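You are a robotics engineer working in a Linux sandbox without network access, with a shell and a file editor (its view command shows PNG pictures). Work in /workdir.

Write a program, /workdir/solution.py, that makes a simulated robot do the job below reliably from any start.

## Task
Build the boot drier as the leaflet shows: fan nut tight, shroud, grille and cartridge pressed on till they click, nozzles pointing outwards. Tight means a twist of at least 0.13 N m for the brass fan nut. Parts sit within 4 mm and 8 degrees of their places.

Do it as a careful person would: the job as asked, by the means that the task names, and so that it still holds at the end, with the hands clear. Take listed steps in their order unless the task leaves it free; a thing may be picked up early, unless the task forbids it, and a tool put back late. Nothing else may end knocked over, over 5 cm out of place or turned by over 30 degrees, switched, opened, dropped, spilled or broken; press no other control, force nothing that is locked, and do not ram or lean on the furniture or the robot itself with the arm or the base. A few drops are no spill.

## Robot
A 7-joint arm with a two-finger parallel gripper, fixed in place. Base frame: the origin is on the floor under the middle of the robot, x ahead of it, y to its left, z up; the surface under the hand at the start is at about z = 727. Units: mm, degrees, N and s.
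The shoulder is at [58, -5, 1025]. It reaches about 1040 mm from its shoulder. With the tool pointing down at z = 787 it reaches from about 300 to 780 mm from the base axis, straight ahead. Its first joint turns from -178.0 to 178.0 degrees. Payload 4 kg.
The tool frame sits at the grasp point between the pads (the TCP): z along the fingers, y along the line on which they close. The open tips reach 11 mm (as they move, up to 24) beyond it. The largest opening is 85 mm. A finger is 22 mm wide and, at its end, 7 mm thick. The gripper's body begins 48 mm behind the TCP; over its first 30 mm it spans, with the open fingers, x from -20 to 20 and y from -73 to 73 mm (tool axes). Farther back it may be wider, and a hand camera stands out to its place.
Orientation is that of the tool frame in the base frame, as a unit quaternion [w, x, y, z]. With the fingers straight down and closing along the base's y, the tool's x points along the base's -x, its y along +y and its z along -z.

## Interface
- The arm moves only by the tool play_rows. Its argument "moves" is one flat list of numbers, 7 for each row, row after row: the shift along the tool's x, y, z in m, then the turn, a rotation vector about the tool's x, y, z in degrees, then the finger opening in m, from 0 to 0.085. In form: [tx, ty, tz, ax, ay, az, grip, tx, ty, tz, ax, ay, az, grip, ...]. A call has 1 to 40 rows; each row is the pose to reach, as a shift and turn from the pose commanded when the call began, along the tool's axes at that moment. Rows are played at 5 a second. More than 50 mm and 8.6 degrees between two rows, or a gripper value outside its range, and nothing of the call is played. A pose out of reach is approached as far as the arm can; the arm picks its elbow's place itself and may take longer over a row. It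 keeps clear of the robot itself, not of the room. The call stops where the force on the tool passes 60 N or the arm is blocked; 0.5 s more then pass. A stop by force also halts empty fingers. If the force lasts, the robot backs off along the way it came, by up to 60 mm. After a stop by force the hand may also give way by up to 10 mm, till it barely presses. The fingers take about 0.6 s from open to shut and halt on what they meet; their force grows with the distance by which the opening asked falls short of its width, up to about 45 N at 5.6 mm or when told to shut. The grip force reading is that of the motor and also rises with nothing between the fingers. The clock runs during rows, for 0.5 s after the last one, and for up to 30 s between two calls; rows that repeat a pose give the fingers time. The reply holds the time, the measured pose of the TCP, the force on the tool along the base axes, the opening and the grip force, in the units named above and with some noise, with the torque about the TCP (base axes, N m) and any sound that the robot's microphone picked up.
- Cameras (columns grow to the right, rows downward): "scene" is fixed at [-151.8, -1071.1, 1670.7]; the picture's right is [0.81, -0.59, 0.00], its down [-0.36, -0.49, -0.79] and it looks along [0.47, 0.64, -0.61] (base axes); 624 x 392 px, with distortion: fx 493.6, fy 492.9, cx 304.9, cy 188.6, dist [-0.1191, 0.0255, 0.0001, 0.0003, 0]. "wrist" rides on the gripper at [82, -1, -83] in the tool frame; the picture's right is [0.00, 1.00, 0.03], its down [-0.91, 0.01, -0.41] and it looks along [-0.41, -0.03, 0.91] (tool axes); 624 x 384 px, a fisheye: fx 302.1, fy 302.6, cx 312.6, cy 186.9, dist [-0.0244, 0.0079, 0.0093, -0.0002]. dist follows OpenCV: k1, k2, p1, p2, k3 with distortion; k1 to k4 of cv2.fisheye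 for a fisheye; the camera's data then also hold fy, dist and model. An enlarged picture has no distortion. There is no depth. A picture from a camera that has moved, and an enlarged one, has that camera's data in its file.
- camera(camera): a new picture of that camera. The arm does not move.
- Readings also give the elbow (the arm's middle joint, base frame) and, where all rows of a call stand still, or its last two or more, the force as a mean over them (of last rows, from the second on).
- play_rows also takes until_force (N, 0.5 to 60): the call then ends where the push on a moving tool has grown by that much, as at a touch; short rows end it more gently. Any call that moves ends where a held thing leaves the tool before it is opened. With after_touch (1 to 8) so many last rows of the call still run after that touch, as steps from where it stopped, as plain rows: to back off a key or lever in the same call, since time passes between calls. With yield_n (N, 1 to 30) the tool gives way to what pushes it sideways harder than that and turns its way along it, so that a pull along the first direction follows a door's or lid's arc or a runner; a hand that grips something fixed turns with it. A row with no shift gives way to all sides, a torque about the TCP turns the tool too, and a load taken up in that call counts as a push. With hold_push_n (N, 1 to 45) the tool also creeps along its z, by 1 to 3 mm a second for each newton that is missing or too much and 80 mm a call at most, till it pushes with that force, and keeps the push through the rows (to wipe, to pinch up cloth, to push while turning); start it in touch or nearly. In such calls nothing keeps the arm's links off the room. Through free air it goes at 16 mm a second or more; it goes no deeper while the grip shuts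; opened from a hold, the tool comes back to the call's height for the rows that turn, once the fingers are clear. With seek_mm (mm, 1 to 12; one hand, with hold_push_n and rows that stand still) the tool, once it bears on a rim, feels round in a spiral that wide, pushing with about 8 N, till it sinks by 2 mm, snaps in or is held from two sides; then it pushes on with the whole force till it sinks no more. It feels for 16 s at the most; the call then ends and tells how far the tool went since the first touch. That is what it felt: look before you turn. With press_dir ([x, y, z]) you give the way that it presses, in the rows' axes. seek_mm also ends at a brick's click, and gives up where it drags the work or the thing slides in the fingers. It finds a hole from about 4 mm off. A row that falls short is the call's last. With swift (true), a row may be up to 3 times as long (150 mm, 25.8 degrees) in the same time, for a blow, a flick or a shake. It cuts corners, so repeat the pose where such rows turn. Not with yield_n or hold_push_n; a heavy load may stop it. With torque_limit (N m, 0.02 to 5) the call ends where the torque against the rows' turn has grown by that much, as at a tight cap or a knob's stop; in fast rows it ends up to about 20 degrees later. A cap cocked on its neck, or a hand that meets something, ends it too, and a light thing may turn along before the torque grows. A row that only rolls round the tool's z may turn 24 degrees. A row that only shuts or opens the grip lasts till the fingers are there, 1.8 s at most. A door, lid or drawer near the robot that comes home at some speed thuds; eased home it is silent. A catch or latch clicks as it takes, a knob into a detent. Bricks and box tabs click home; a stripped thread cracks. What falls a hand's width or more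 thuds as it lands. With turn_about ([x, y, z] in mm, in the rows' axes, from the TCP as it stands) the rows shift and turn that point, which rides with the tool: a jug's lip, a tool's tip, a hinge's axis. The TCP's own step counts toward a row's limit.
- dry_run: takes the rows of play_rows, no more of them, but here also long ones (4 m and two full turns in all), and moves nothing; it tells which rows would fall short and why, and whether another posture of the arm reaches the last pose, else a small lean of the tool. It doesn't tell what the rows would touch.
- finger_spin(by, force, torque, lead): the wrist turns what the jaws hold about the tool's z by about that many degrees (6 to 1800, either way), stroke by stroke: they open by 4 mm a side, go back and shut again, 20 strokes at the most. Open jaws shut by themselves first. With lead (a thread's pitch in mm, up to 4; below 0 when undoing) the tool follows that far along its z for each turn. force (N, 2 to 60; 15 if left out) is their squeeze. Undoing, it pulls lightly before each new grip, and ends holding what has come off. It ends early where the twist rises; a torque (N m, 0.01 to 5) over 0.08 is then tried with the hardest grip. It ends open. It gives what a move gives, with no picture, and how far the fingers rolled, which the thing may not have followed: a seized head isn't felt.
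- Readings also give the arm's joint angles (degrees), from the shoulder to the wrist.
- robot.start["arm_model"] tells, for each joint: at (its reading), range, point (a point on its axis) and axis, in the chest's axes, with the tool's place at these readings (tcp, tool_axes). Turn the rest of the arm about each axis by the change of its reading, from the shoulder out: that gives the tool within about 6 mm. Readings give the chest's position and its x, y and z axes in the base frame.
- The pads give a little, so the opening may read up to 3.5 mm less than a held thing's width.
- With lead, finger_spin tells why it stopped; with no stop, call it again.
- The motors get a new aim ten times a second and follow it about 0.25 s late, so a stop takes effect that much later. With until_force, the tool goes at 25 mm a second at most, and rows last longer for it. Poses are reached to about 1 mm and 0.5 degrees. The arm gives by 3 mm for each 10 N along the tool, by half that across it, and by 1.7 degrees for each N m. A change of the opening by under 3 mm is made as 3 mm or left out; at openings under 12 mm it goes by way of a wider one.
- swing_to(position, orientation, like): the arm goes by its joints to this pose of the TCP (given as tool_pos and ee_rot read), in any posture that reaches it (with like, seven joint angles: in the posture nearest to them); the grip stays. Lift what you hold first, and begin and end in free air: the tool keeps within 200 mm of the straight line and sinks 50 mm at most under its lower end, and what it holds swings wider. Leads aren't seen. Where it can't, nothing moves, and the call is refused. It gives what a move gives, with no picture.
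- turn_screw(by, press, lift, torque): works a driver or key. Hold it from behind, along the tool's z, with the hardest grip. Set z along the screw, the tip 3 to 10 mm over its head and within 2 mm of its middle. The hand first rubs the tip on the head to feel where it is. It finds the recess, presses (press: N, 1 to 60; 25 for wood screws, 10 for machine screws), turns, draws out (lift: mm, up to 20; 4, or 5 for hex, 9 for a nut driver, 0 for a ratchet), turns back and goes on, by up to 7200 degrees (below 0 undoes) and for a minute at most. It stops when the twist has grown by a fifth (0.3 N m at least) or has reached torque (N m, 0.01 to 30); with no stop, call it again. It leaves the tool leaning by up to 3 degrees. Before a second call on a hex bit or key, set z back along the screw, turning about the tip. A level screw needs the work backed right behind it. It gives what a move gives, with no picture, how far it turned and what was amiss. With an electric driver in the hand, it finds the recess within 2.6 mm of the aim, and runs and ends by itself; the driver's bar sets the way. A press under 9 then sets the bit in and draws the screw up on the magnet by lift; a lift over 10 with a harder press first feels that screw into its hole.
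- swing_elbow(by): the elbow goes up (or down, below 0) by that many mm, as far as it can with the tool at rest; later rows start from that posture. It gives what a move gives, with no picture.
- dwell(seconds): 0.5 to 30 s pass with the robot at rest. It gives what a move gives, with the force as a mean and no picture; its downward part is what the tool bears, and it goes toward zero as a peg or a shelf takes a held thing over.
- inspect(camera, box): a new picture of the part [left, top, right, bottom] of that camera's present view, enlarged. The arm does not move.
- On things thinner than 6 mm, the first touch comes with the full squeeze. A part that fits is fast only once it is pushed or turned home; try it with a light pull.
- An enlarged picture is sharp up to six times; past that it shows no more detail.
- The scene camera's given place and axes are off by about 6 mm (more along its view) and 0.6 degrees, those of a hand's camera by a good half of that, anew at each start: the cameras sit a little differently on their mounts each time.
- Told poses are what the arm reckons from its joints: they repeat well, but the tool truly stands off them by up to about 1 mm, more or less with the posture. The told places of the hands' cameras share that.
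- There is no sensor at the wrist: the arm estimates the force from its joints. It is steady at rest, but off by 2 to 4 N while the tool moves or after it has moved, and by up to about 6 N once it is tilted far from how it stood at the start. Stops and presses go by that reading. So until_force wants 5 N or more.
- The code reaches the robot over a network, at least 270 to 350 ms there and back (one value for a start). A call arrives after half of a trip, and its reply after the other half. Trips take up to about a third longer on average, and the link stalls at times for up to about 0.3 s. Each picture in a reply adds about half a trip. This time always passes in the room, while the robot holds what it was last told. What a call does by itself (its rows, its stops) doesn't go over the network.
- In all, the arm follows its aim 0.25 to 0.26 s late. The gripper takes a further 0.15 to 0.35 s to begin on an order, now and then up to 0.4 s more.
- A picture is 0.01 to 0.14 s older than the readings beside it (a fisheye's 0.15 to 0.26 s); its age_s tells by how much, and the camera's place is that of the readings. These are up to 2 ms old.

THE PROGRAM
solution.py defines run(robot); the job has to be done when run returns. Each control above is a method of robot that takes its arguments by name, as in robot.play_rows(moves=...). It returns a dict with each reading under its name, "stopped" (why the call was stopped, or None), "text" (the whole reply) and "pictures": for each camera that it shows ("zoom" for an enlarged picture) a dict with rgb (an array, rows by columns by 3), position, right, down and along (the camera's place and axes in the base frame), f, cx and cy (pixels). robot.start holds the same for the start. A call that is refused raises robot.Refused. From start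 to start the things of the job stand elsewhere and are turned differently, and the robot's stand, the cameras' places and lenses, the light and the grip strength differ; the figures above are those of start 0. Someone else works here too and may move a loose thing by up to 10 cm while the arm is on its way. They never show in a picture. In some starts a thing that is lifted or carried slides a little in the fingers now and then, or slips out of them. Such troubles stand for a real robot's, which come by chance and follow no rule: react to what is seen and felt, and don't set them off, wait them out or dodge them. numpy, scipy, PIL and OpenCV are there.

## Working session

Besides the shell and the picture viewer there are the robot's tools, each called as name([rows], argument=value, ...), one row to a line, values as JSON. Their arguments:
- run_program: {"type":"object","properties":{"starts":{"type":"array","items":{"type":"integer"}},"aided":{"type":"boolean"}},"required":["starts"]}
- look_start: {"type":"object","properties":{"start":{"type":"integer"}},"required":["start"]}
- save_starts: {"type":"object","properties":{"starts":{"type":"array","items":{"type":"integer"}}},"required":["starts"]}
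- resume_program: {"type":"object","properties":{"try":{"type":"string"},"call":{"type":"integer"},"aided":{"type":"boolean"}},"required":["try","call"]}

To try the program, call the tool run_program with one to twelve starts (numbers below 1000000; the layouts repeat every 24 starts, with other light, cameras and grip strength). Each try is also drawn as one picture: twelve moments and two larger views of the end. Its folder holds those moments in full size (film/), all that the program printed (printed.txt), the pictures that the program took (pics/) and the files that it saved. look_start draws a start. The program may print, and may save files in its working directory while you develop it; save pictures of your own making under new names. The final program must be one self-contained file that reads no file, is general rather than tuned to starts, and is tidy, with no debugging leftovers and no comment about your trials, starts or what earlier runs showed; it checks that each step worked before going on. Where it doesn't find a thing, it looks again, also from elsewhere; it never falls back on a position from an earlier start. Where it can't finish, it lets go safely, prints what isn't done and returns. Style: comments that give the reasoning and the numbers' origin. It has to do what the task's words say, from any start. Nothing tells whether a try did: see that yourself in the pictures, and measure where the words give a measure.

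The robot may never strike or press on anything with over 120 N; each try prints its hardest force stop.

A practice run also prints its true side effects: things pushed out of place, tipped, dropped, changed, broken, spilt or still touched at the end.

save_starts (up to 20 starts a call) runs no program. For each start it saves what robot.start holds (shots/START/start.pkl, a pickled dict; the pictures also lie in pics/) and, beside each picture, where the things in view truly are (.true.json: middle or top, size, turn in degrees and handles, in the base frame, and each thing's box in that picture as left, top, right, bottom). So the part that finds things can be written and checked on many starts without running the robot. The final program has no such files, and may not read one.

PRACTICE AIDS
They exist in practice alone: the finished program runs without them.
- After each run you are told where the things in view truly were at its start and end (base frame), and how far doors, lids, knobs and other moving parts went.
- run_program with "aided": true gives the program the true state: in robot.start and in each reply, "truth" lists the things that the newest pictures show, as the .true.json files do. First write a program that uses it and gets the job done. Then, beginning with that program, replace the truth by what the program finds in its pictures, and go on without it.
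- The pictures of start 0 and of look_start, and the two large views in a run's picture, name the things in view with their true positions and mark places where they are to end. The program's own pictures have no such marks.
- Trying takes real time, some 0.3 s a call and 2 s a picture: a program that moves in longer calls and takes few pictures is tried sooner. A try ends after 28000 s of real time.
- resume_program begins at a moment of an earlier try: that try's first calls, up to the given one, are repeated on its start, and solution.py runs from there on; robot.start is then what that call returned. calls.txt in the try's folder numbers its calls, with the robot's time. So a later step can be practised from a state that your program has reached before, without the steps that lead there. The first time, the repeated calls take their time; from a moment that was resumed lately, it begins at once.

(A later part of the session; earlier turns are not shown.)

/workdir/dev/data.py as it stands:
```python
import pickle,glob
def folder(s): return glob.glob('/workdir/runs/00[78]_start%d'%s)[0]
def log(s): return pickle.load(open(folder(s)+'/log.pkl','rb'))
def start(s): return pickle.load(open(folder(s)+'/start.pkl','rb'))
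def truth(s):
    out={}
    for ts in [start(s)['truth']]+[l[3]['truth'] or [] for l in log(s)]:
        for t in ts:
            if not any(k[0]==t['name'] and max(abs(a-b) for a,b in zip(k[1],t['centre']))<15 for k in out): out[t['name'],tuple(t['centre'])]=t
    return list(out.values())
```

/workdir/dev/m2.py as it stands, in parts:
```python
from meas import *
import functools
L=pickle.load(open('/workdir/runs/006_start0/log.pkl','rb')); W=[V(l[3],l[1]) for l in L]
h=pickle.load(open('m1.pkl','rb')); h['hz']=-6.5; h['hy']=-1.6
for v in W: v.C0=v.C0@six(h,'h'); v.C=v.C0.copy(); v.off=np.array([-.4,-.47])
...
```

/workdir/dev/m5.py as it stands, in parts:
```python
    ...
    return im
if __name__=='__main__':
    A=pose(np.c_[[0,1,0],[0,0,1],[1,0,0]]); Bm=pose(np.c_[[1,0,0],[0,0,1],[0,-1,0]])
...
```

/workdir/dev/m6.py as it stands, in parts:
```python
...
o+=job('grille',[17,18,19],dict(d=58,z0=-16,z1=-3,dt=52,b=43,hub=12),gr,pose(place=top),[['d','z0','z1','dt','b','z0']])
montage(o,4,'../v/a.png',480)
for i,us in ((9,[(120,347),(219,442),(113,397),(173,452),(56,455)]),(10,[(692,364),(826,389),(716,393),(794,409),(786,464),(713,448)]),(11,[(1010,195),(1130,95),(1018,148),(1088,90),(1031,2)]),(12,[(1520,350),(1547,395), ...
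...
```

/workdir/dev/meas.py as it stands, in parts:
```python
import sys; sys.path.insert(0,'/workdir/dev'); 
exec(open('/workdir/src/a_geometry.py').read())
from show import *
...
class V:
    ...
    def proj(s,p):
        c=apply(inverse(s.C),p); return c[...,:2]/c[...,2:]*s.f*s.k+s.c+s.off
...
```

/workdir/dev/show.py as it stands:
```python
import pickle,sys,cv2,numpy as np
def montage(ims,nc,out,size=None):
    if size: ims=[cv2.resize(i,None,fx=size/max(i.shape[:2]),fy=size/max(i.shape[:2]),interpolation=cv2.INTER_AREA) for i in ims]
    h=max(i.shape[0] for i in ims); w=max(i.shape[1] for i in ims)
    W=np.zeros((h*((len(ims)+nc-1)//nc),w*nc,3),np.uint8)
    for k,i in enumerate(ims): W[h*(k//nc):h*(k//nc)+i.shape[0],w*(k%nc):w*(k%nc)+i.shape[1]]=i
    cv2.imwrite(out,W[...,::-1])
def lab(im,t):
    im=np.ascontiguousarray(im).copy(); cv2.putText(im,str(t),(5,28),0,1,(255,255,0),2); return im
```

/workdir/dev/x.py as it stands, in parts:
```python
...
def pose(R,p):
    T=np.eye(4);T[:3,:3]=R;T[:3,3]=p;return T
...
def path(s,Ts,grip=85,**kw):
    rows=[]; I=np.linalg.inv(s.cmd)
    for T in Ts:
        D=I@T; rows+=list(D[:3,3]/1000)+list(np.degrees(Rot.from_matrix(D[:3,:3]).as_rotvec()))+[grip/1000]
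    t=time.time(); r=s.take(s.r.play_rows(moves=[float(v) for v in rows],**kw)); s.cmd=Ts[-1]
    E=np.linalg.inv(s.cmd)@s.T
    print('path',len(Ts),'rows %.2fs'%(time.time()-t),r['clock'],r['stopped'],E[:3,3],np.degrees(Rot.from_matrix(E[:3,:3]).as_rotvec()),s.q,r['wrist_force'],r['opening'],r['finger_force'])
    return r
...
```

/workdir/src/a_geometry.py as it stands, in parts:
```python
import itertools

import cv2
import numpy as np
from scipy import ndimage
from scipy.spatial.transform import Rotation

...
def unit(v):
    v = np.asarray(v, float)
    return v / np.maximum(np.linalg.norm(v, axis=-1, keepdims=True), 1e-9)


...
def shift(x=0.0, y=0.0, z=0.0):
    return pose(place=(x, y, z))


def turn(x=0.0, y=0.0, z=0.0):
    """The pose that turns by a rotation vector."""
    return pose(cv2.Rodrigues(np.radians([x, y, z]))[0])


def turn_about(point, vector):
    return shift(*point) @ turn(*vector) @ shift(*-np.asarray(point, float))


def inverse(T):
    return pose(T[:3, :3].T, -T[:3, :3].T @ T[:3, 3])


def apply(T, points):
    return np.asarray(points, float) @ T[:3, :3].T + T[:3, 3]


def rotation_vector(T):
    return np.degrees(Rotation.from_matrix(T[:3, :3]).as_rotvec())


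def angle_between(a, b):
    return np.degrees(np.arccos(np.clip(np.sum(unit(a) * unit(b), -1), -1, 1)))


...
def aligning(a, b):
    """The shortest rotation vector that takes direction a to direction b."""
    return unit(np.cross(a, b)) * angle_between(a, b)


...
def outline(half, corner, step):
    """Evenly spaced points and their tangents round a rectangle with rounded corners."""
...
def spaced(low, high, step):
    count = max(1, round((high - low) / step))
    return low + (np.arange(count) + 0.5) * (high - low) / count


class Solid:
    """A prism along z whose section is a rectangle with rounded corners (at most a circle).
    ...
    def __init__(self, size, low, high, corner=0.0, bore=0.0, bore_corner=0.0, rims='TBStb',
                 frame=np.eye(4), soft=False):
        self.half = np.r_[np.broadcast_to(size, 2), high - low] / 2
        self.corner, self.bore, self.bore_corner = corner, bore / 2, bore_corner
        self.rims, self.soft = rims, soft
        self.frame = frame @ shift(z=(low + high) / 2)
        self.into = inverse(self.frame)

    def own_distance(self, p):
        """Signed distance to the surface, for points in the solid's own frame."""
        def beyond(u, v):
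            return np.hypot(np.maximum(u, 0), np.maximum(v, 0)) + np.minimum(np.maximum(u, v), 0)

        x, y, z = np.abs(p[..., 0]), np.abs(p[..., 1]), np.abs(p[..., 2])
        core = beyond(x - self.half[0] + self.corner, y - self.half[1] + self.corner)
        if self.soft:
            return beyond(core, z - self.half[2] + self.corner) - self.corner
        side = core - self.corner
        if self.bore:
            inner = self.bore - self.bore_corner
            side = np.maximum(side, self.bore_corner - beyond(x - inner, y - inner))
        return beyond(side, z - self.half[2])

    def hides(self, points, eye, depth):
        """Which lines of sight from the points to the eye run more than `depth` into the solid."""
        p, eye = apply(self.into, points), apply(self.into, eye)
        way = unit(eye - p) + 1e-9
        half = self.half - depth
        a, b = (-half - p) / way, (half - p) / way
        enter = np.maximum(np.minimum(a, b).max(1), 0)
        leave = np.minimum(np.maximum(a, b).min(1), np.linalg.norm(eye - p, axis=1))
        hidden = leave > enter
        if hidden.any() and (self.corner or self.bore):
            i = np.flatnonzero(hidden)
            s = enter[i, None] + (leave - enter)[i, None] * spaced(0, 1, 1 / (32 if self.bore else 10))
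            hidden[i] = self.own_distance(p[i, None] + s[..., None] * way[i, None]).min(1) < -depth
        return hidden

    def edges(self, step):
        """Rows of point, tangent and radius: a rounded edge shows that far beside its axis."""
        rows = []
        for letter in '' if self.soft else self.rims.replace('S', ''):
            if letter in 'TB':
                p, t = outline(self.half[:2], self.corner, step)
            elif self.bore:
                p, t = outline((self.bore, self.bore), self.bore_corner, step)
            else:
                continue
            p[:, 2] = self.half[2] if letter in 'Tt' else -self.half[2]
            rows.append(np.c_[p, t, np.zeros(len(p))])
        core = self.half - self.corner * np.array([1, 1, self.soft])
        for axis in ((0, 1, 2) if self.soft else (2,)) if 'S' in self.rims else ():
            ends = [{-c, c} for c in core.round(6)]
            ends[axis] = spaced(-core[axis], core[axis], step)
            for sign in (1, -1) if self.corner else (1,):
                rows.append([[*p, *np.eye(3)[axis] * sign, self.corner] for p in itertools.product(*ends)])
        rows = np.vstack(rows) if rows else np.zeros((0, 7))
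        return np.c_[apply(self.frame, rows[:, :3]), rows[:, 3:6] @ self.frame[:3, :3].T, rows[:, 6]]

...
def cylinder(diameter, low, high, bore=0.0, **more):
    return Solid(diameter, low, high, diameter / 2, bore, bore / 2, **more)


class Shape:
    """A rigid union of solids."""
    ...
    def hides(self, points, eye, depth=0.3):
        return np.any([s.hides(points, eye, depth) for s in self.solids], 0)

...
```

View /workdir/v/a.png

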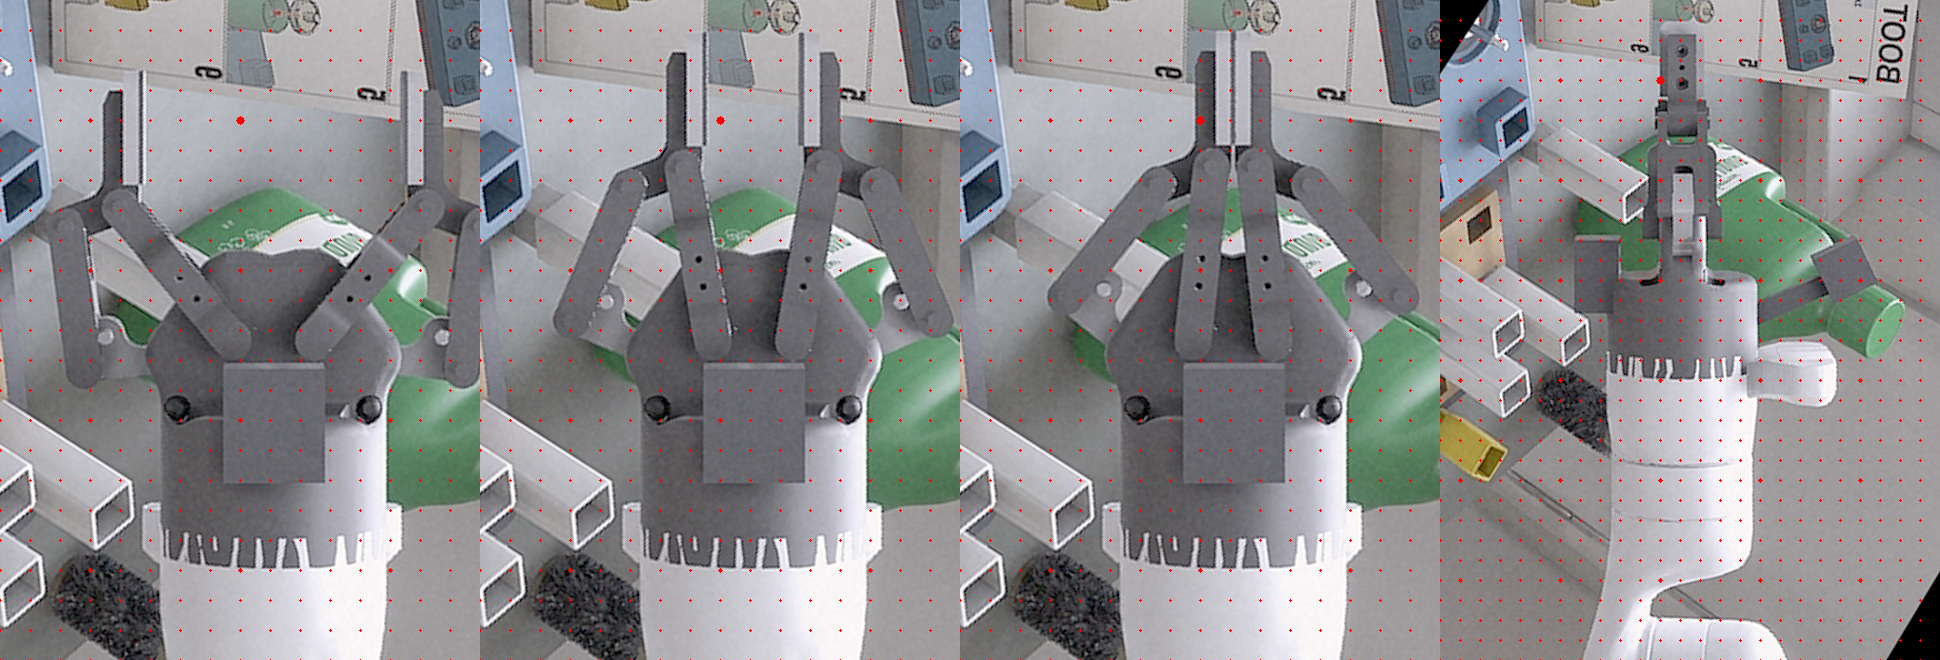

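```bash
cd /workdir && cat > src/b_parts.py <<'E'


# ---------------------------------------------------------------------------
# The kit and the hand. All sizes were measured in enlarged pictures. A part's
# frame has its origin in the middle of its foot, with z up as it is built in.
# ---------------------------------------------------------------------------

ROUND = 0  # a symmetry: any turn about z


class Kind:
    """A sort of thing. `marks` are the sharp edges by which it is measured, `folds` its symmetry."""

    def __init__(self, name, solids, colour, folds, count=1, marks=None, step=3.0):
        self.name, self.colour, self.folds, self.count = name, colour, folds, count
        self.shape = Shape(solids, step)
        self.marks = Shape(marks, step) if marks else self.shape


class Thing:
    def __init__(self, kind, where):
        self.kind, self.pose, self.built_in = kind, where, False

    @property
    def middle(self):
        return apply(self.pose, self.kind.shape.middle)

    @property
    def skin(self):
        return apply(self.pose, self.kind.shape.skin)

    def distance(self, points):
        return self.kind.shape.distance(apply(inverse(self.pose), points))


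SOCKETS = [shift(x, y) for x in (-104, 104) for y in (-45, 45)]
SHAFT, WELL = shift(0, 28), shift(0, -52)
DECK, SOCKET_TOP, SPIGOT = 54.0, 75.0, 20.0


def base_solids(rims):
    return [Solid((310, 170), 0, DECK, 16, rims=rims),
            *(Solid(38, DECK, SOCKET_TOP, 4, 26.2, 1, 'TtB', place) for place in SOCKETS),
            cylinder(66, DECK, 61, 60.2, rims='Tt', frame=SHAFT),
            cylinder(30, DECK, 65, 21.4, rims='Tt', frame=WELL),
            cylinder(18, DECK, 60, rims='T', frame=SHAFT),
            cylinder(8, 60, 85, rims='S', frame=SHAFT),
            cylinder(6, 85, 96, rims='TS', frame=SHAFT)]


def duct_solids(height, rims='TBSt'):
    return [Solid(25.4, 0, SPIGOT, 2, 19.8, 0.5, 'BSb'), Solid(32, SPIGOT, height, 3, 26.2, 1, rims)]


SNOUT = shift(z=52.4) @ turn(y=55)
BASE = Kind('base', base_solids('TBS'), 'blue', 1, marks=base_solids(''))
ROTOR = Kind('fan rotor', [cylinder(48, 0, 14, rims='TBS'), cylinder(18, 14, 26, 8.6, rims='TSt')], 'dark', ROUND, step=2)
NUT = Kind('fan nut', [cylinder(20, 0, 12.5, 7.6)], 'yellow', ROUND, step=1.2)
SHROUD = Kind('shroud', [cylinder(58, 0, 68.5, 52.9), cylinder(53, 45, 47.5, 43.8, rims='t')], 'green', ROUND)
FILTER = Kind('filter', [cylinder(50.7, 0, 9), cylinder(14, 9, 23)], 'light', ROUND, step=2)
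CARTRIDGE = Kind('cartridge', [cylinder(17, 0, 2, rims='B'), cylinder(19.4, 1.2, 10, rims='BS'), cylinder(26, 10, 32),
                               cylinder(22, 32, 34, rims='T')], 'purple', ROUND, step=1.5)
GRILLE = Kind('grille', [cylinder(51, 0, 6, rims='BS'), cylinder(58, 6, 20), cylinder(52, 20, 23, 44, rims='Tt'),
                         cylinder(12, 20, 23, rims='T')], 'grey', ROUND)
DISH = Kind('drip dish', [Solid((84, 58), 0, 16, 6, (78, 52), 3, 'TBSt'), Solid((78, 52), 0, 3, 3, 39.4, 1, 'b'),
                          Solid(44.6, 3, 10, 3, 39.4, 1, 'Tt')], 'grey', 2, 4)
LONG = Kind('long duct', duct_solids(116), 'light', 4, 4)
SHORT = Kind('short duct', duct_solids(72), 'yellow', 4, 2)
NOZZLE = Kind('nozzle', duct_solids(50, 'TBS') + [Solid((25, 34), -15.3, 68.7, 9, frame=SNOUT, soft=True)], 'orange', 1, 4,
              step=2)


def finger_reach(opening):
    """How far the tips lie beyond the TCP: they swing on 57 mm links, from 11 mm (open) to 24 mm."""
    return min(np.sqrt(57.15 ** 2 - (opening / 2 - 4.9) ** 2) - 32, 24.5)


@functools.lru_cache(None)
def hand(opening):
    """The gripper at an opening, with its cameras and the last link of the arm, in the tool frame."""
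    def link(a, b, width):
        way = np.subtract(b, a)
        frame = shift(0, *np.add(a, b) / 2) @ turn(x=np.degrees(np.arctan2(way[1], way[0]))) @ turn(y=90)
        return Solid((13, np.linalg.norm(way) + 13), -width / 2, width / 2, 6.5, frame=side @ frame)

    y, tip = opening / 2, finger_reach(opening)
    solids = [Solid((44, 56), -85, -48, 8), Solid((76, 86), -110, -72, 30), cylinder(80, -190, -105),
              cylinder(94, -350, -190), Solid((28, 34), -121, -82, frame=shift(-42)),
              Solid((44, 44), -116, -80, 5, frame=shift(85)), Solid((50, 24), -128, -100, frame=shift(52)),
              Solid((50, 90), -168, -136, 8, frame=shift(54))]
    for side in (np.eye(4), turn(z=180)):
        solids += [Solid((22, 7), tip - 38, tip, frame=side @ shift(y=y + 3.5)),
                   Solid((20, 8), tip - 48, tip - 6, frame=side @ shift(y=y + 9)),
                   link((y + 7, tip - 44), (13, -79), 38),
                   link((y + 20, tip - 50), (57 + opening / 12, -65 - 0.3 * opening), 28)]
    return Kind('hand', solids, 'grey', 1, step=5)
E
python3 - <<'E'
p='/workdir/src/a_geometry.py'; s=open(p).read()
s=s.replace("import itertools\n","import functools\nimport itertools\n").replace("from scipy import ndimage\n","from scipy import ndimage, sparse\n")
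s=s.replace("self.corner, self.bore, self.bore_corner = corner, bore / 2, bore_corner","self.corner, self.bore, self.bore_corner = corner, np.broadcast_to(bore, 2) / 2, bore_corner\n        self.hollow = self.bore.any()")
s=s.replace("""        if self.bore:
            inner = self.bore - self.bore_corner
            side = np.maximum(side, self.bore_corner - beyond(x - inner, y - inner))""","""        if self.hollow:
            inner = self.bore - self.bore_corner
            side = np.maximum(side, self.bore_corner - beyond(x - inner[0], y - inner[1]))""")
s=s.replace("(self.corner or self.bore)","(self.corner or self.hollow)").replace("32 if self.bore else","32 if self.hollow else").replace("elif self.bore:\n                p, t = outline((self.bore, self.bore),","elif self.hollow:\n                p, t = outline(self.bore,")
open(p,'w').write(s)
E
cat > dev/m7.py <<'E'
from meas import *; from data import *
exec(open('/workdir/src/b_parts.py').read())
import sys
def fixture(g):
    S=[Solid((g['L'],g['W']),-12,0,g['r'],rims='T')]
    F=shift(g['ax'],g['ay']); S+=[Solid((g['aL'],g['aW']),0,g['ah'],3,rims='TB',frame=F)]+[Solid(g['hole'],g['ah']-.2,g['ah'],1,rims='T',frame=F@shift(i*g['ap'],j*g['aq'])) for i in(-1,0,1) for j in(-.5,.5)]
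    F=shift(g['nx'],g['ny']); S+=[Solid((g['nW'],g['nL']),0,g['nh'],3,rims='TB',frame=F)]+[Solid(g['nhole'],g['nh']-.2,g['nh'],1,rims='T',frame=F@shift(0,j*g['np'])) for j in(-1.5,-.5,.5,1.5)]
    F=shift(g['cx'],g['cy']); S+=[Solid(g['cW'],0,g['ch'],3,g['cb'],g['cb']/2,rims='TBt',frame=F)]
    return Shape(S,5)
if __name__=='__main__':
  out=[]
  for s in (36,25):
    z=[t for t in truth(s) if 'rotor' in t['name']][0]['centre'][2]-13
    for i in (1,3):
        v=V(log(s)[i][3]); y0=100 if i==1 else 500
        Y,X=np.meshgrid(np.arange(y0,y0-750,-.8),np.arange(800,330,-.8)); u=v.proj(np.dstack([X,Y,0*X+z+9])).astype(np.float32)
        im=cv2.remap(v.rgb,u[...,0],u[...,1],cv2.INTER_LINEAR)
        for x in range(350,800,50):
            for y in range(y0-700,y0,50):
                cv2.circle(im,(int((y0-y)/.8),int((800-x)/.8)),2,(255,0,0),-1)
                if x%100==0==y%100: cv2.putText(im,'%d,%d'%(x,y),(int((y0-y)/.8),int((800-x)/.8)),0,.4,(255,0,0))
        out.append(im)
  montage([out[1],out[0]],2,'../v/a.png')
E
cd dev && python3 m7.py
```

```text
(no output)
```

View /workdir/v/a.png

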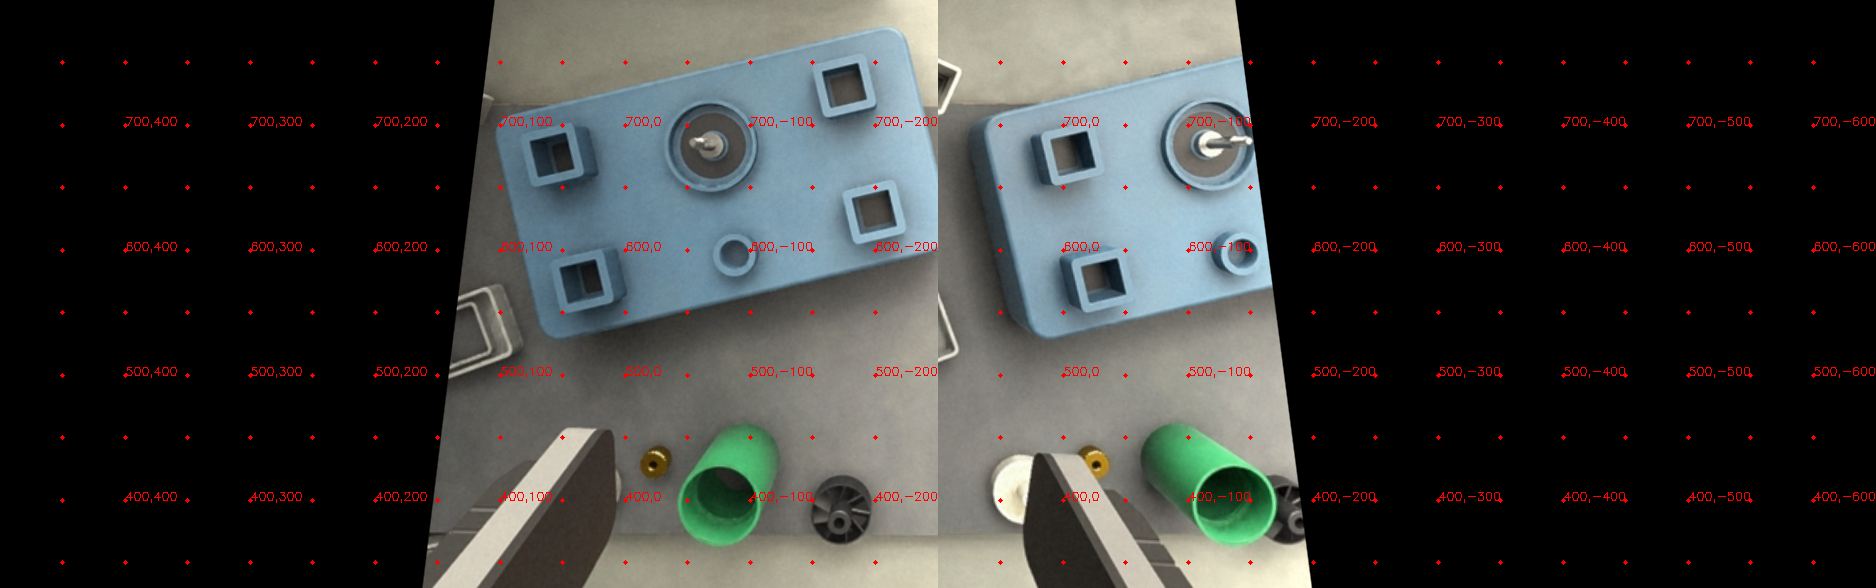

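```bash
cd /workdir/dev && sed -i 's/y0=100 if i==1 else 500/y0=100 if v.C[1,3]<0 else 500/; s/montage(\[out\[1\],out\[0\]\]/montage([out[0],out[1]]/' m7.py && python3 m7.py
```

```text
(no output)
```

View /workdir/v/a.png

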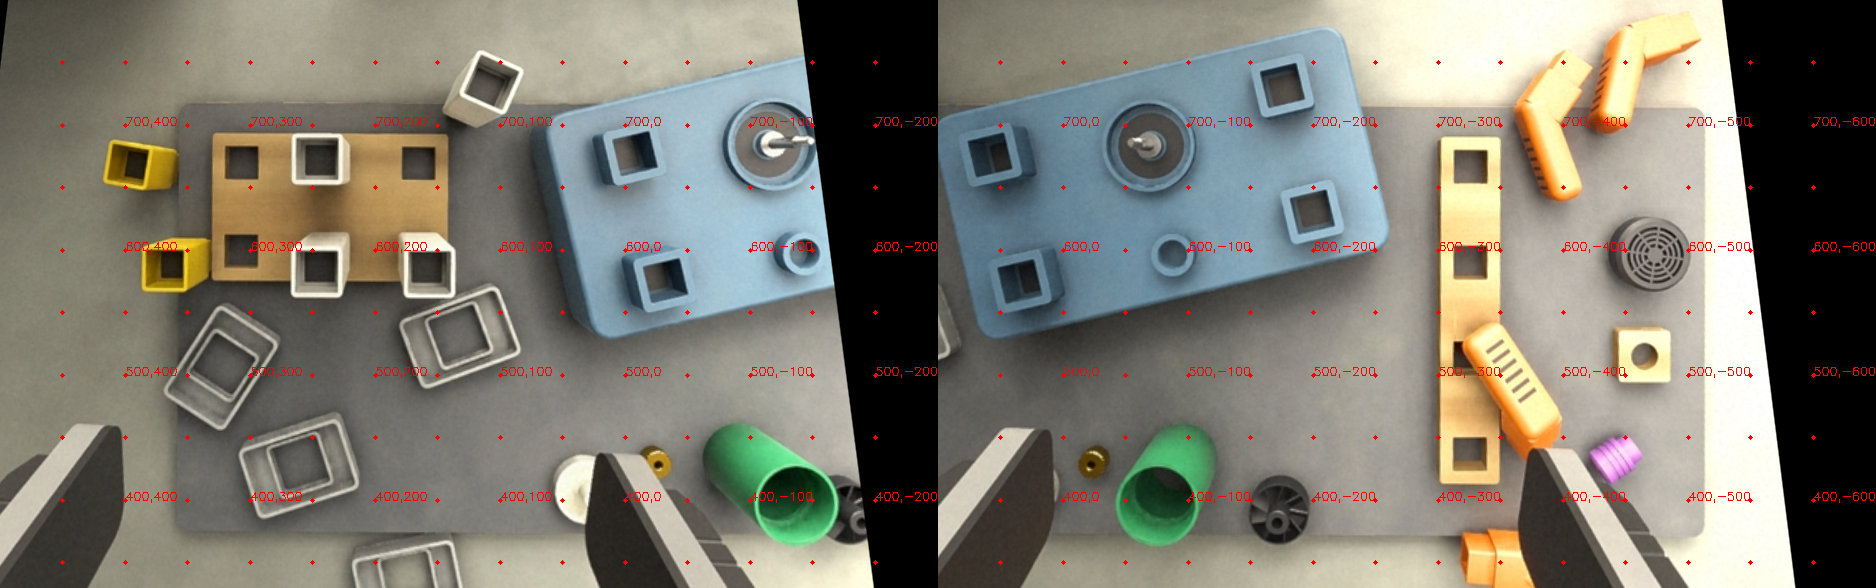

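```bash
cd /workdir && python3 - <<'E'
p='src/b_parts.py'; s=open(p).read()
s=s.replace('''

def finger_reach''','''

# The mat carries three wooden racks. Its frame lies in its top face, 12 mm over the table.
MAT_SIZE, MAT_HEIGHT, RACK_HEIGHT = (885, 350), 12.0, 18.0
DUCT_RACK, NOZZLE_RACK = shift(-314, 89), shift(247, 7)
DUCT_HOLES = [DUCT_RACK @ shift(x, y) for x in (-70, 0, 70) for y in (-35, 35)]
NOZZLE_HOLES = [NOZZLE_RACK @ shift(y=y) for y in (-112.5, -37.5, 37.5, 112.5)]


def rack_solids(size, place, holes):
    return [Solid(size, 0, RACK_HEIGHT, 3, rims='TB', frame=place),
            *(Solid(27, RACK_HEIGHT - 0.1, RACK_HEIGHT, 1, rims='T', frame=hole) for hole in holes)]


RACK = Kind('duct rack', rack_solids((186, 116), DUCT_RACK, DUCT_HOLES), 'wood', 2)
MAT = Kind('mat', [Solid(MAT_SIZE, -MAT_HEIGHT, 0, 10, rims='T'), *RACK.shape.solids,
                   *rack_solids((46, 271), NOZZLE_RACK, NOZZLE_HOLES),
                   Solid(40, 0, 14, 3, 21, 10.5, 'TBt', shift(381, -29))], None, 1, step=5)


def finger_reach''')
open(p,'w').write(s)
E
cat > src/c_vision.py <<'E'


# ---------------------------------------------------------------------------
# Vision. A thing is found by matching its outline, as seen from all sides,
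# against the edges of a picture. It is measured by moving its model until the
# model's edges lie on those of all pictures that show it.
# ---------------------------------------------------------------------------

# Hue range (degrees) and least saturation of the coloured things, once the table is made grey.
COLOURS = {'orange': (10, 50, 0.30), 'yellow': (30, 70, 0.25), 'wood': (15, 60, 0.15), 'green': (100, 170, 0.25),
           'blue': (175, 230, 0.15), 'purple': (250, 320, 0.20)}
BINS = 8  # directions of an edge
TILE = 16  # a search covers so many cells each way at a time


def ramp(value, zero, one):
    return np.clip((value - zero) / (one - zero), 0, 1)


def sample(image, at):
    at = at.astype(np.float32)
    return cv2.remap(image, at[..., 0], at[..., 1], cv2.INTER_LINEAR, borderMode=cv2.BORDER_REPLICATE)


class View:
    """An enlarged picture of the hand camera, which is free of distortion, and the hand that is in it."""

    def __init__(self, picture, mount_error, white, gripper):
        u, _, vt = np.linalg.svd(np.c_[picture['right'], picture['down'], picture['along']])
        self.told = pose(u @ vt, picture['position'])
        self.frame = self.told @ mount_error
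        # The told centre counts from the picture's corner, OpenCV from the middle of the first pixel.
        self.f, self.centre = picture['f'], np.array([picture['cx'], picture['cy']]) - 0.5
        self.rgb, self.white, self.gripper = np.asarray(picture['rgb']), white, gripper
        self.size = np.array(self.rgb.shape[1::-1])
        self.image = cv2.GaussianBlur(self.rgb.astype(np.float32), (0, 0), 0.8)
        self.grain = np.percentile(np.linalg.norm(self.image[::3, 2:] - self.image[::3, :-2], axis=2), 40) + 0.5
        self.colours = {}

    @property
    def eye(self):
        return self.frame[:3, 3]

    def project(self, points):
        p = apply(inverse(self.frame), points)
        return p[..., :2] / np.maximum(p[..., 2:], 1) * self.f + self.centre

    def rays(self, pixels):
        return unit(np.c_[(pixels - self.centre) / self.f, np.ones(len(pixels))] @ self.frame[:3, :3].T)

    def shows(self, points, others=()):
        """Which points are in the picture and behind neither the hand nor one of the other things."""
        at = self.project(points)
        seen = np.all((at > 3) & (at < self.size - 4), 1)
        sight = unit(points - self.eye)
        for other in (self.gripper, *others):
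            near = seen & (np.linalg.norm(np.cross(other.middle - self.eye, sight), axis=1) < other.kind.shape.radius)
            if near.any():
                into = inverse(other.pose)
                depth = -0.7 if other is self.gripper else 1.5
                seen[near] = ~other.kind.shape.hides(apply(into, points[near]), apply(into, self.eye), depth)
        return seen

    def likeness(self, colour):
        """How well each pixel suits a colour, from 0 to 1."""
        if colour not in self.colours:
            hue, saturation, value = cv2.split(cv2.cvtColor((self.image / self.white + 8).astype(np.float32),
                                                            cv2.COLOR_RGB2HSV))
            if colour in COLOURS:
                low, high, least = COLOURS[colour]
                suits = ramp(np.minimum(hue - low, high - hue), -8, 0) * ramp(saturation, least / 2, least)
            else:
                suits = ramp(saturation, 0.45, 0.3) if colour else np.ones_like(value)
            self.colours[colour] = suits
        return self.colours[colour]

    @functools.cached_property
    def edgels(self):
        """Pixel, unit gradient and strength of each point on an edge of the picture."""
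        dx, dy = (cv2.Sobel(self.image, cv2.CV_32F, *order) for order in ((1, 0), (0, 1)))
        y, x = np.nonzero(cv2.Canny(dx.astype(np.int16), dy.astype(np.int16), 8 * self.grain, 16 * self.grain,
                                    L2gradient=True))
        dx, dy = dx[y, x], dy[y, x]
        angle = np.arctan2(2 * np.sum(dx * dy, 1), np.sum(dx * dx - dy * dy, 1)) / 2
        step = np.sqrt(np.sum(dx * dx + dy * dy, 1)) / 4
        return np.c_[x, y].astype(float), np.c_[np.cos(angle), np.sin(angle)], self.strength(step)

    def strength(self, step):
        """The weight, from 0 to 1, of a step in colour across two pixels."""
        return step ** 2 / (step ** 2 + (3 * self.grain) ** 2)

    def contour(self, shape, where, others):
        p, t = shape.contour(apply(inverse(where), self.eye))
        p, t = apply(where, p), t @ where[:3, :3].T
        seen = self.shows(p, others)
        return p[seen], t[seen]

    def edges_beside(self, p, t, colour, reach, count=6):
        """For points on edges of a model: the way across each, and where the picture has edges along that way."""
        across = unit(np.cross(t, p - self.eye))
        at = self.project(p)
        per_mm, along = self.project(p + across) - at, 2 * unit(self.project(p + t) - at)[:, None]
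        pixel = 1 / np.median(np.linalg.norm(per_mm, axis=1))
        last = max(int(reach / pixel), 3) + 2
        offsets = np.arange(-last, last + 1) * pixel
        line = at[:, None] + per_mm[:, None] * offsets[:, None]
        before, here, after = (sample(self.image, line + side * along) for side in (-1, 0, 1))
        mean = (before + here + after) / 3
        step = np.linalg.norm(mean[:, 2:] - mean[:, :-2], axis=2)
        a, b, c = step[:, :-2], step[:, 1:-1], step[:, 2:]
        # An edge counts if it runs the model's way and has the thing's colour on one side.
        askew = np.linalg.norm(after - before, axis=2)[:, 2:-2]
        suits = sample(self.likeness(colour), line)
        weight = (((b > a) & (b >= c)) * self.strength(b) * ramp(askew / (b + self.grain), 1.1, 0.6)
                  * (0.15 + 0.85 * np.maximum(suits[:, :-4], suits[:, 4:])))
        offsets = offsets[2:-2] + pixel * np.clip((c - a) / np.maximum(2 * (2 * b - a - c), 1e-6), -1, 1)
        best = np.argsort(-weight * (1 - 0.5 * np.abs(offsets) / (last * pixel)), 1)[:, :count]
        return (across, np.take_along_axis(offsets, best, 1), np.take_along_axis(weight, best, 1),
                np.full(len(p), pixel))


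class Match:
    """The visible edge points of a model at one pose, each with the picture's edges beside it (offsets in mm)."""

    def __init__(self, kind, where, views, others, reach, shape=None):
        parts = [(np.zeros((0, 3)), np.zeros(0, int), np.zeros((0, 3)), np.zeros((0, 6)), np.zeros((0, 6)), np.zeros(0))]
        for number, view in enumerate(views):
            p, t = view.contour(shape or kind.shape, where, others)
            if len(p) > 5:
                parts.append((p, np.full(len(p), number), *view.edges_beside(p, t, kind.colour, reach)))
        self.points, self.view, self.across, self.offsets, self.weights, self.pixel = map(np.concatenate, zip(*parts))
        self.pivot = apply(where, kind.shape.middle)
        # How each point moves across its edge as the thing shifts (mm) and turns (degrees) about its middle.
        self.slopes = np.c_[self.across, np.radians(np.cross(self.points - self.pivot, self.across))]

    def agreement(self, moved=0.0, blur=0.3):
        """For each point: how well it lies on an edge."""
        width = np.hypot(blur, 0.7 * self.pixel)[:, None]
        return np.max(self.weights * np.exp(-0.5 * ((self.offsets - np.reshape(moved, (-1, 1))) / width) ** 2), 1)

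    def score(self, moved=0.0, blur=0.3):
        """The share of the outline that lies on edges. A few points alone prove little."""
        return self.agreement(moved, blur).sum() / (len(self.points) + 10)

    def solve(self, slopes, blurs, trust, drift):
        """The change that brings the points onto edges, drawn ever more narrowly to the nearest ones.

        `trust` is the information matrix of what was known before, `drift` the change made since.
        """
        change = np.zeros(slopes.shape[1])
        for blur in blurs:
            width = np.hypot(blur, 0.5 * self.pixel)
            pull = self.weights * np.exp(-0.5 * ((self.offsets - (slopes @ change)[:, None]) / width[:, None]) ** 2)
            total = pull.sum(1) + 1e-9
            # Neighbours on one edge err alike, so about four of them make one measurement.
            weight = total / (total + 0.3) / width ** 2 / 4
            change = np.linalg.solve(slopes.T @ (slopes * weight[:, None]) + trust,
                                     slopes.T @ (weight * np.sum(pull * self.offsets, 1) / total) - trust @ drift)
        return change


def moved(where, pivot, change):
    return shift(*change[:3]) @ turn_about(pivot, change[3:6]) @ where


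def doubt(shifts, turns, axes=np.eye(3)):
    """The information matrix for these standard deviations along and about some axes."""
    both = np.kron(np.eye(2), axes)
    return both @ np.diag(1 / np.r_[np.broadcast_to(shifts, 3), np.broadcast_to(turns, 3)] ** 2) @ both.T


def fit(kind, where, views, others=(), reaches=(6, 3, 1.5), trust=doubt(10, 15), shape=None):
    """Moves a model onto the edges within each reach in turn. Gives its pose and its score."""
    drift, score = np.zeros(6), 0.0
    for reach in reaches:
        match = Match(kind, where, views, others, reach, shape)
        change = match.solve(match.slopes, reach * np.array([0.5, 0.5, 0.4, 0.3, 0.25, 0.2, 0.15]), trust, drift)
        where, drift, score = moved(where, match.pivot, change), drift + change, match.score(match.slopes @ change)
    return where, score


def calibrate(base, views, error):
    """Finds how the camera truly sits on its mount: only then do all views agree on the base."""
    drift = np.zeros(12)
    trust = np.kron(np.diag([1, 0]), doubt(20, 5)) + np.kron(np.diag([0, 1]), doubt((4, 4, 6), 0.4))
    for reach in (10, 8, 5, 3, 2, 1.5, 1.5):
        match = Match(BASE, base.pose, views, (), reach, BASE.shape if reach > 3 else BASE.marks)
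        frames = np.array([view.frame for view in views])[match.view]
        lever = np.radians(np.cross(match.points - frames[:, :3, 3], match.across))
        mount = np.hstack([-np.einsum('nij,ni->nj', frames[:, :3, :3], v) for v in (match.across, lever)])
        slopes = np.c_[match.slopes, mount]
        change = match.solve(slopes, reach * np.array([0.5, 0.5, 0.4, 0.3, 0.25, 0.2]), trust, drift)
        base.pose, drift = moved(base.pose, match.pivot, change), drift + change
        error = error @ shift(*change[6:9]) @ turn(*change[9:])
        for view in views:
            view.frame = view.told @ error
    return error, match.score(slopes @ change)


@functools.lru_cache(None)
def templates(kind, lean):
    """The kind's outline from every side within `lean` of its top and at every roll, on a grid of cells.

    Gives a sparse matrix with one row for each, their rotations into the camera's axes, the size
    of a cell and the number of cells from the middle to the border.
    """
    shape, count, side = kind.shape, 48, 14
    cell = shape.radius / (side - 1.5)
    turns, columns = [], []
    for polar in np.arange(0, lean + 1, 15 if kind.folds == ROUND else 18):
        round_about = 360 / kind.folds if kind.folds else 0
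        for azimuth in spaced(0, round_about, 20 / max(np.sin(np.radians(polar)), 0.01)):
            camera = shift(*shape.middle) @ turn(z=azimuth) @ turn(y=polar) @ shift(z=450) @ turn(x=180)
            p, t = shape.contour(camera[:3, 3])
            some = spaced(0, len(p), len(p) / count).astype(int)
            a, b = ((q[:, 0] + 1j * q[:, 1]) * 450 / q[:, 2] / cell
                    for q in (apply(inverse(camera), p[some] + ahead * t[some]) for ahead in (0, 1)))
            for roll in range(0, 360, 10):
                spin = np.exp(1j * np.radians(roll))
                x, y = (np.clip(np.round(part(a * spin)), -side, side) + side for part in (np.real, np.imag))
                way = np.round(np.angle((b - a) * spin) / np.pi * BINS) % BINS
                columns.append((way * (2 * side + 1) + y) * (2 * side + 1) + x)
                turns.append((turn(z=roll) @ inverse(camera))[:3, :3])
    rows = np.repeat(np.arange(len(turns)), count)
    matrix = sparse.csr_matrix((np.full(len(rows), 1 / count, np.float32), (rows, np.concatenate(columns).astype(int))),
                               (len(turns), BINS * (2 * side + 1) ** 2))
    return matrix, np.array(turns), cell, side


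def loose_edges(view, colour, known):
    """Rays to both ends, and the strength, of each bit of edge in that colour which no known thing explains."""
    at, normal, strength = view.edgels
    strength = strength * np.maximum(*(sample(view.likeness(colour), (at + s * normal)[None])[0] for s in (-2, 2))) \
        if len(at) < 32000 else strength * cv2.dilate(view.likeness(colour), None, iterations=2)[at[:, 1].astype(int), at[:, 0].astype(int)]
    explained = np.zeros(view.size[::-1], np.uint8)
    for thing in known:
        p, t = view.contour(thing.kind.shape, thing.pose, ())
        cv2.polylines(explained, np.round(view.project(np.stack([p - 2 * t, p + 2 * t], 1))).astype(np.int32), False, 1, 3)
    keep = np.flatnonzero((strength > 0.25) & (explained[at[:, 1].astype(int), at[:, 0].astype(int)] == 0))
    keep = keep[view.shows(view.eye + 300 * view.rays(at[keep]))]
    return view.rays(at[keep]), view.rays(at[keep] + normal[keep, ::-1] * (-1, 1)), strength[keep]


def match_tile(kind, lean, view, edges, middle, least):
    """The poses near a point at which the kind's outline suits the loose edges best, with their scores."""
    matrix, turns, cell, side = templates(kind, lean)
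    distance = np.linalg.norm(middle - view.eye)
    axes = turn(*aligning(view.frame[:3, 2], middle - view.eye))[:3, :3] @ view.frame[:3, :3]
    a, b = ((rays @ axes)[:, :2] / (rays @ axes)[:, 2:] * distance / cell for rays in edges[:2])
    width = TILE + 2 * side
    index = np.round(a + width // 2).astype(int)
    inside = np.all((index >= 0) & (index < width), 1)
    way = np.round(np.arctan2(*(b - a)[inside].T[::-1]) / np.pi * BINS).astype(int) % BINS
    field = np.zeros((BINS, width, width), np.float32)
    np.maximum.at(field, (way, index[inside, 1], index[inside, 0]), edges[2][inside])
    if field.max(0).sum() < 35:
        return []
    # The templates are coarse, so an edge also counts a little in the next direction and the next cell.
    for axis in range(3):
        field = np.maximum(field, 0.6 * ndimage.maximum_filter1d(field, 3, axis, mode='nearest' if axis else 'wrap'))
    windows = np.lib.stride_tricks.sliding_window_view(field, (TILE, TILE), (1, 2))
    scores = matrix @ windows.reshape(-1, TILE * TILE)
    cells, best = scores.argmax(1), scores.max(1)
    found = []
    for i in np.argsort(-best)[:25]:
        if best[i] > least:
            place = middle + axes[:, :2] @ (np.array(divmod(cells[i], TILE)[::-1]) - TILE // 2) * cell
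            found.append((best[i], pose(axes @ turns[i], place) @ shift(*-kind.shape.middle), view))
    return found


def proposals(kind, views, known, level, lean=180, least=0.38):
    """Rough poses of a kind, best first, wherever the views show loose edges near a level."""
    found, stride = [], TILE * templates(kind, lean)[2]
    for view in views:
        edges = loose_edges(view, kind.colour, known)
        rays = edges[0][edges[0][:, 2] < -0.3]
        spots = view.eye + rays * (level - view.eye[2]) / rays[:, 2:]
        around = [np.round(spots[:, :2] / stride + step) for step in itertools.product((-0.3, 0.3), repeat=2)]
        tiles, counts = np.unique(np.vstack(around), axis=0, return_counts=True)
        for tile in tiles[counts > 20]:
            found += match_tile(kind, lean, view, edges, np.r_[tile * stride, level], least)
    return sorted(found, key=lambda f: -f[0])


def difference(kind, A, B):
    """Distance and angle between two poses of a kind, but for its symmetry."""
    distance = np.linalg.norm(apply(A, kind.shape.middle) - apply(B, kind.shape.middle))
    if kind.folds == ROUND:
        return distance, angle_between(A[:3, 2], B[:3, 2])
    return distance, min(gap(A @ turn(z=360 * k / kind.folds), B)[1] for k in range(kind.folds))


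def in_depth(kind, where, eye, views, others, span):
    """Slides a pose along the line of sight of the view that proposed it until the other views agree."""
    match = Match(kind, where, views, others, 0.7 * span)
    way = unit(match.pivot - eye)
    blur = kind.shape.radius / 30 + 0.5
    score, depth = max((match.score(match.across @ way * depth, blur) - 0.02 * abs(depth) / span, depth)
                       for depth in spaced(-span, span, blur))
    return shift(*way * depth) @ where, score
E
cat > dev/lib.py <<'E'
import sys,glob,time,pickle
sys.path.insert(0,'/workdir/dev')
for _f in sorted(glob.glob('/workdir/src/*.py')): exec(compile(open(_f).read(),_f,'exec'))
from show import montage,lab
import data
np.set_printoptions(precision=2,suppress=True,linewidth=170)
def draw(v,things,k=2,occl=True):
    im=cv2.resize(v.rgb,None,fx=k,fy=k,interpolation=cv2.INTER_CUBIC)
    for t in things:
        p,_=v.contour(t.kind.shape,t.pose,[o for o in things if o is not t] if occl else ())
        for u in v.project(p): cv2.circle(im,tuple(np.round((u*k+(k-1)/2)*8).astype(int).tolist()),7,(255,0,0) if t.kind.colour!='orange' else (0,0,255),-1,cv2.LINE_AA,3)
    return im
def old_views(s):
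    L=data.log(s); vs=[View(l[3],np.eye(4),np.ones(3),Thing(hand(85),l[1])) for l in L]
    px=np.vstack([v.image[::8,::8].reshape(-1,3) for v in vs[:5]]); px=px[(px.max(1)<240)&(px.min(1)>25)]
    w=np.median(px/px.mean(1,keepdims=True),0)
    for v in vs: v.white=w
    return vs
NAMES={'base':'boot drier base','drip dish':'grey drip dish','long duct':'long white duct','short duct':'short yellow duct','nozzle':'orange nozzle','fan rotor':'black fan rotor'}
def desc(kind,T): return '%s yaw %.1f tilt %.1f'%(apply(T,kind.shape.middle).round(1),np.degrees(np.arctan2(T[1,0],T[0,0])),angle_between(T[:3,2],UP))
E
cat > dev/t1.py <<'E'
from lib import *
out={}
for s in range(24,48):
    t=time.time(); vs=old_views(s); sv=vs[:5]
    P=proposals(BASE,sv,[],790,lean=40); t1=time.time()-t
    tried=[];R=[]
    for sc,T,v in P:
        if any(np.all(np.array(difference(BASE,T,A))<(30,20)) for A in tried): continue
        tried.append(T); T,s1=in_depth(BASE,T,v.eye,sv,(),60); T,s2=fit(BASE,T,sv,(),(20,12,8,4,2)); R.append((s2,s1,sc,T))
        if len(tried)>=4: break
    R.sort(key=lambda r:-r[0]); b=Thing(BASE,R[0][3]); t2=time.time()-t
    err,sc=calibrate(b,vs,np.eye(4)); tr=[a for a in data.truth(s) if 'base' in a['name']][0]
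    print(s,np.array([r[:3] for r in R[:2]]).ravel(),'%.2f'%sc,b.middle-tr['centre'],'%.1f %.1f'%(np.degrees(np.arctan2(b.pose[1,0],b.pose[0,0]))-tr['yaw'],angle_between(b.pose[:3,2],UP)-tr['tilt']),err[:3,3],rotation_vector(err),'%.1f %.1f %.1f'%(t1,t2,time.time()-t))
    out[s]=(err,b.pose)
pickle.dump(out,open('cal.pkl','wb'))
E
cd dev && python3 t1.py
```

```text
Traceback (most recent call last):
  File "/workdir/dev/t1.py", line 11, in <module>
    R.sort(key=lambda r:-r[0]); b=Thing(BASE,R[0][3]); t2=time.time()-t
                                             ~^^^
IndexError: list index out of range
```

```bash
cd /workdir/dev && cat > /tmp/t.py <<'E'
import sys; sys.path.insert(0,'/workdir/dev')
from lib import *
vs=old_views(24); v=vs[1]
print(v.white,v.grain,len(v.edgels[0]))
e=loose_edges(v,'blue',[]); print(len(e[0]))
P=proposals(BASE,vs[:5],[],790,lean=40,least=0)
for sc,T,_ in P[:5]: print(sc,desc(BASE,T))
im=v.rgb.copy(); 
for u,s in zip(v.edgels[0].astype(int),v.edgels[2]): im[u[1],u[0]]=(255*s,0,0)
for u in v.project(v.eye+100*e[0]).round().astype(int): im[u[1],u[0]]=(0,255,0)
montage([im,np.dstack([v.likeness('blue')*255]*3).astype(np.uint8)],2,'../v/a.png')
E
python3 /tmp/t.py
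```

```text
[1.02 1.03 0.95] 2.8322997 29477
0
```

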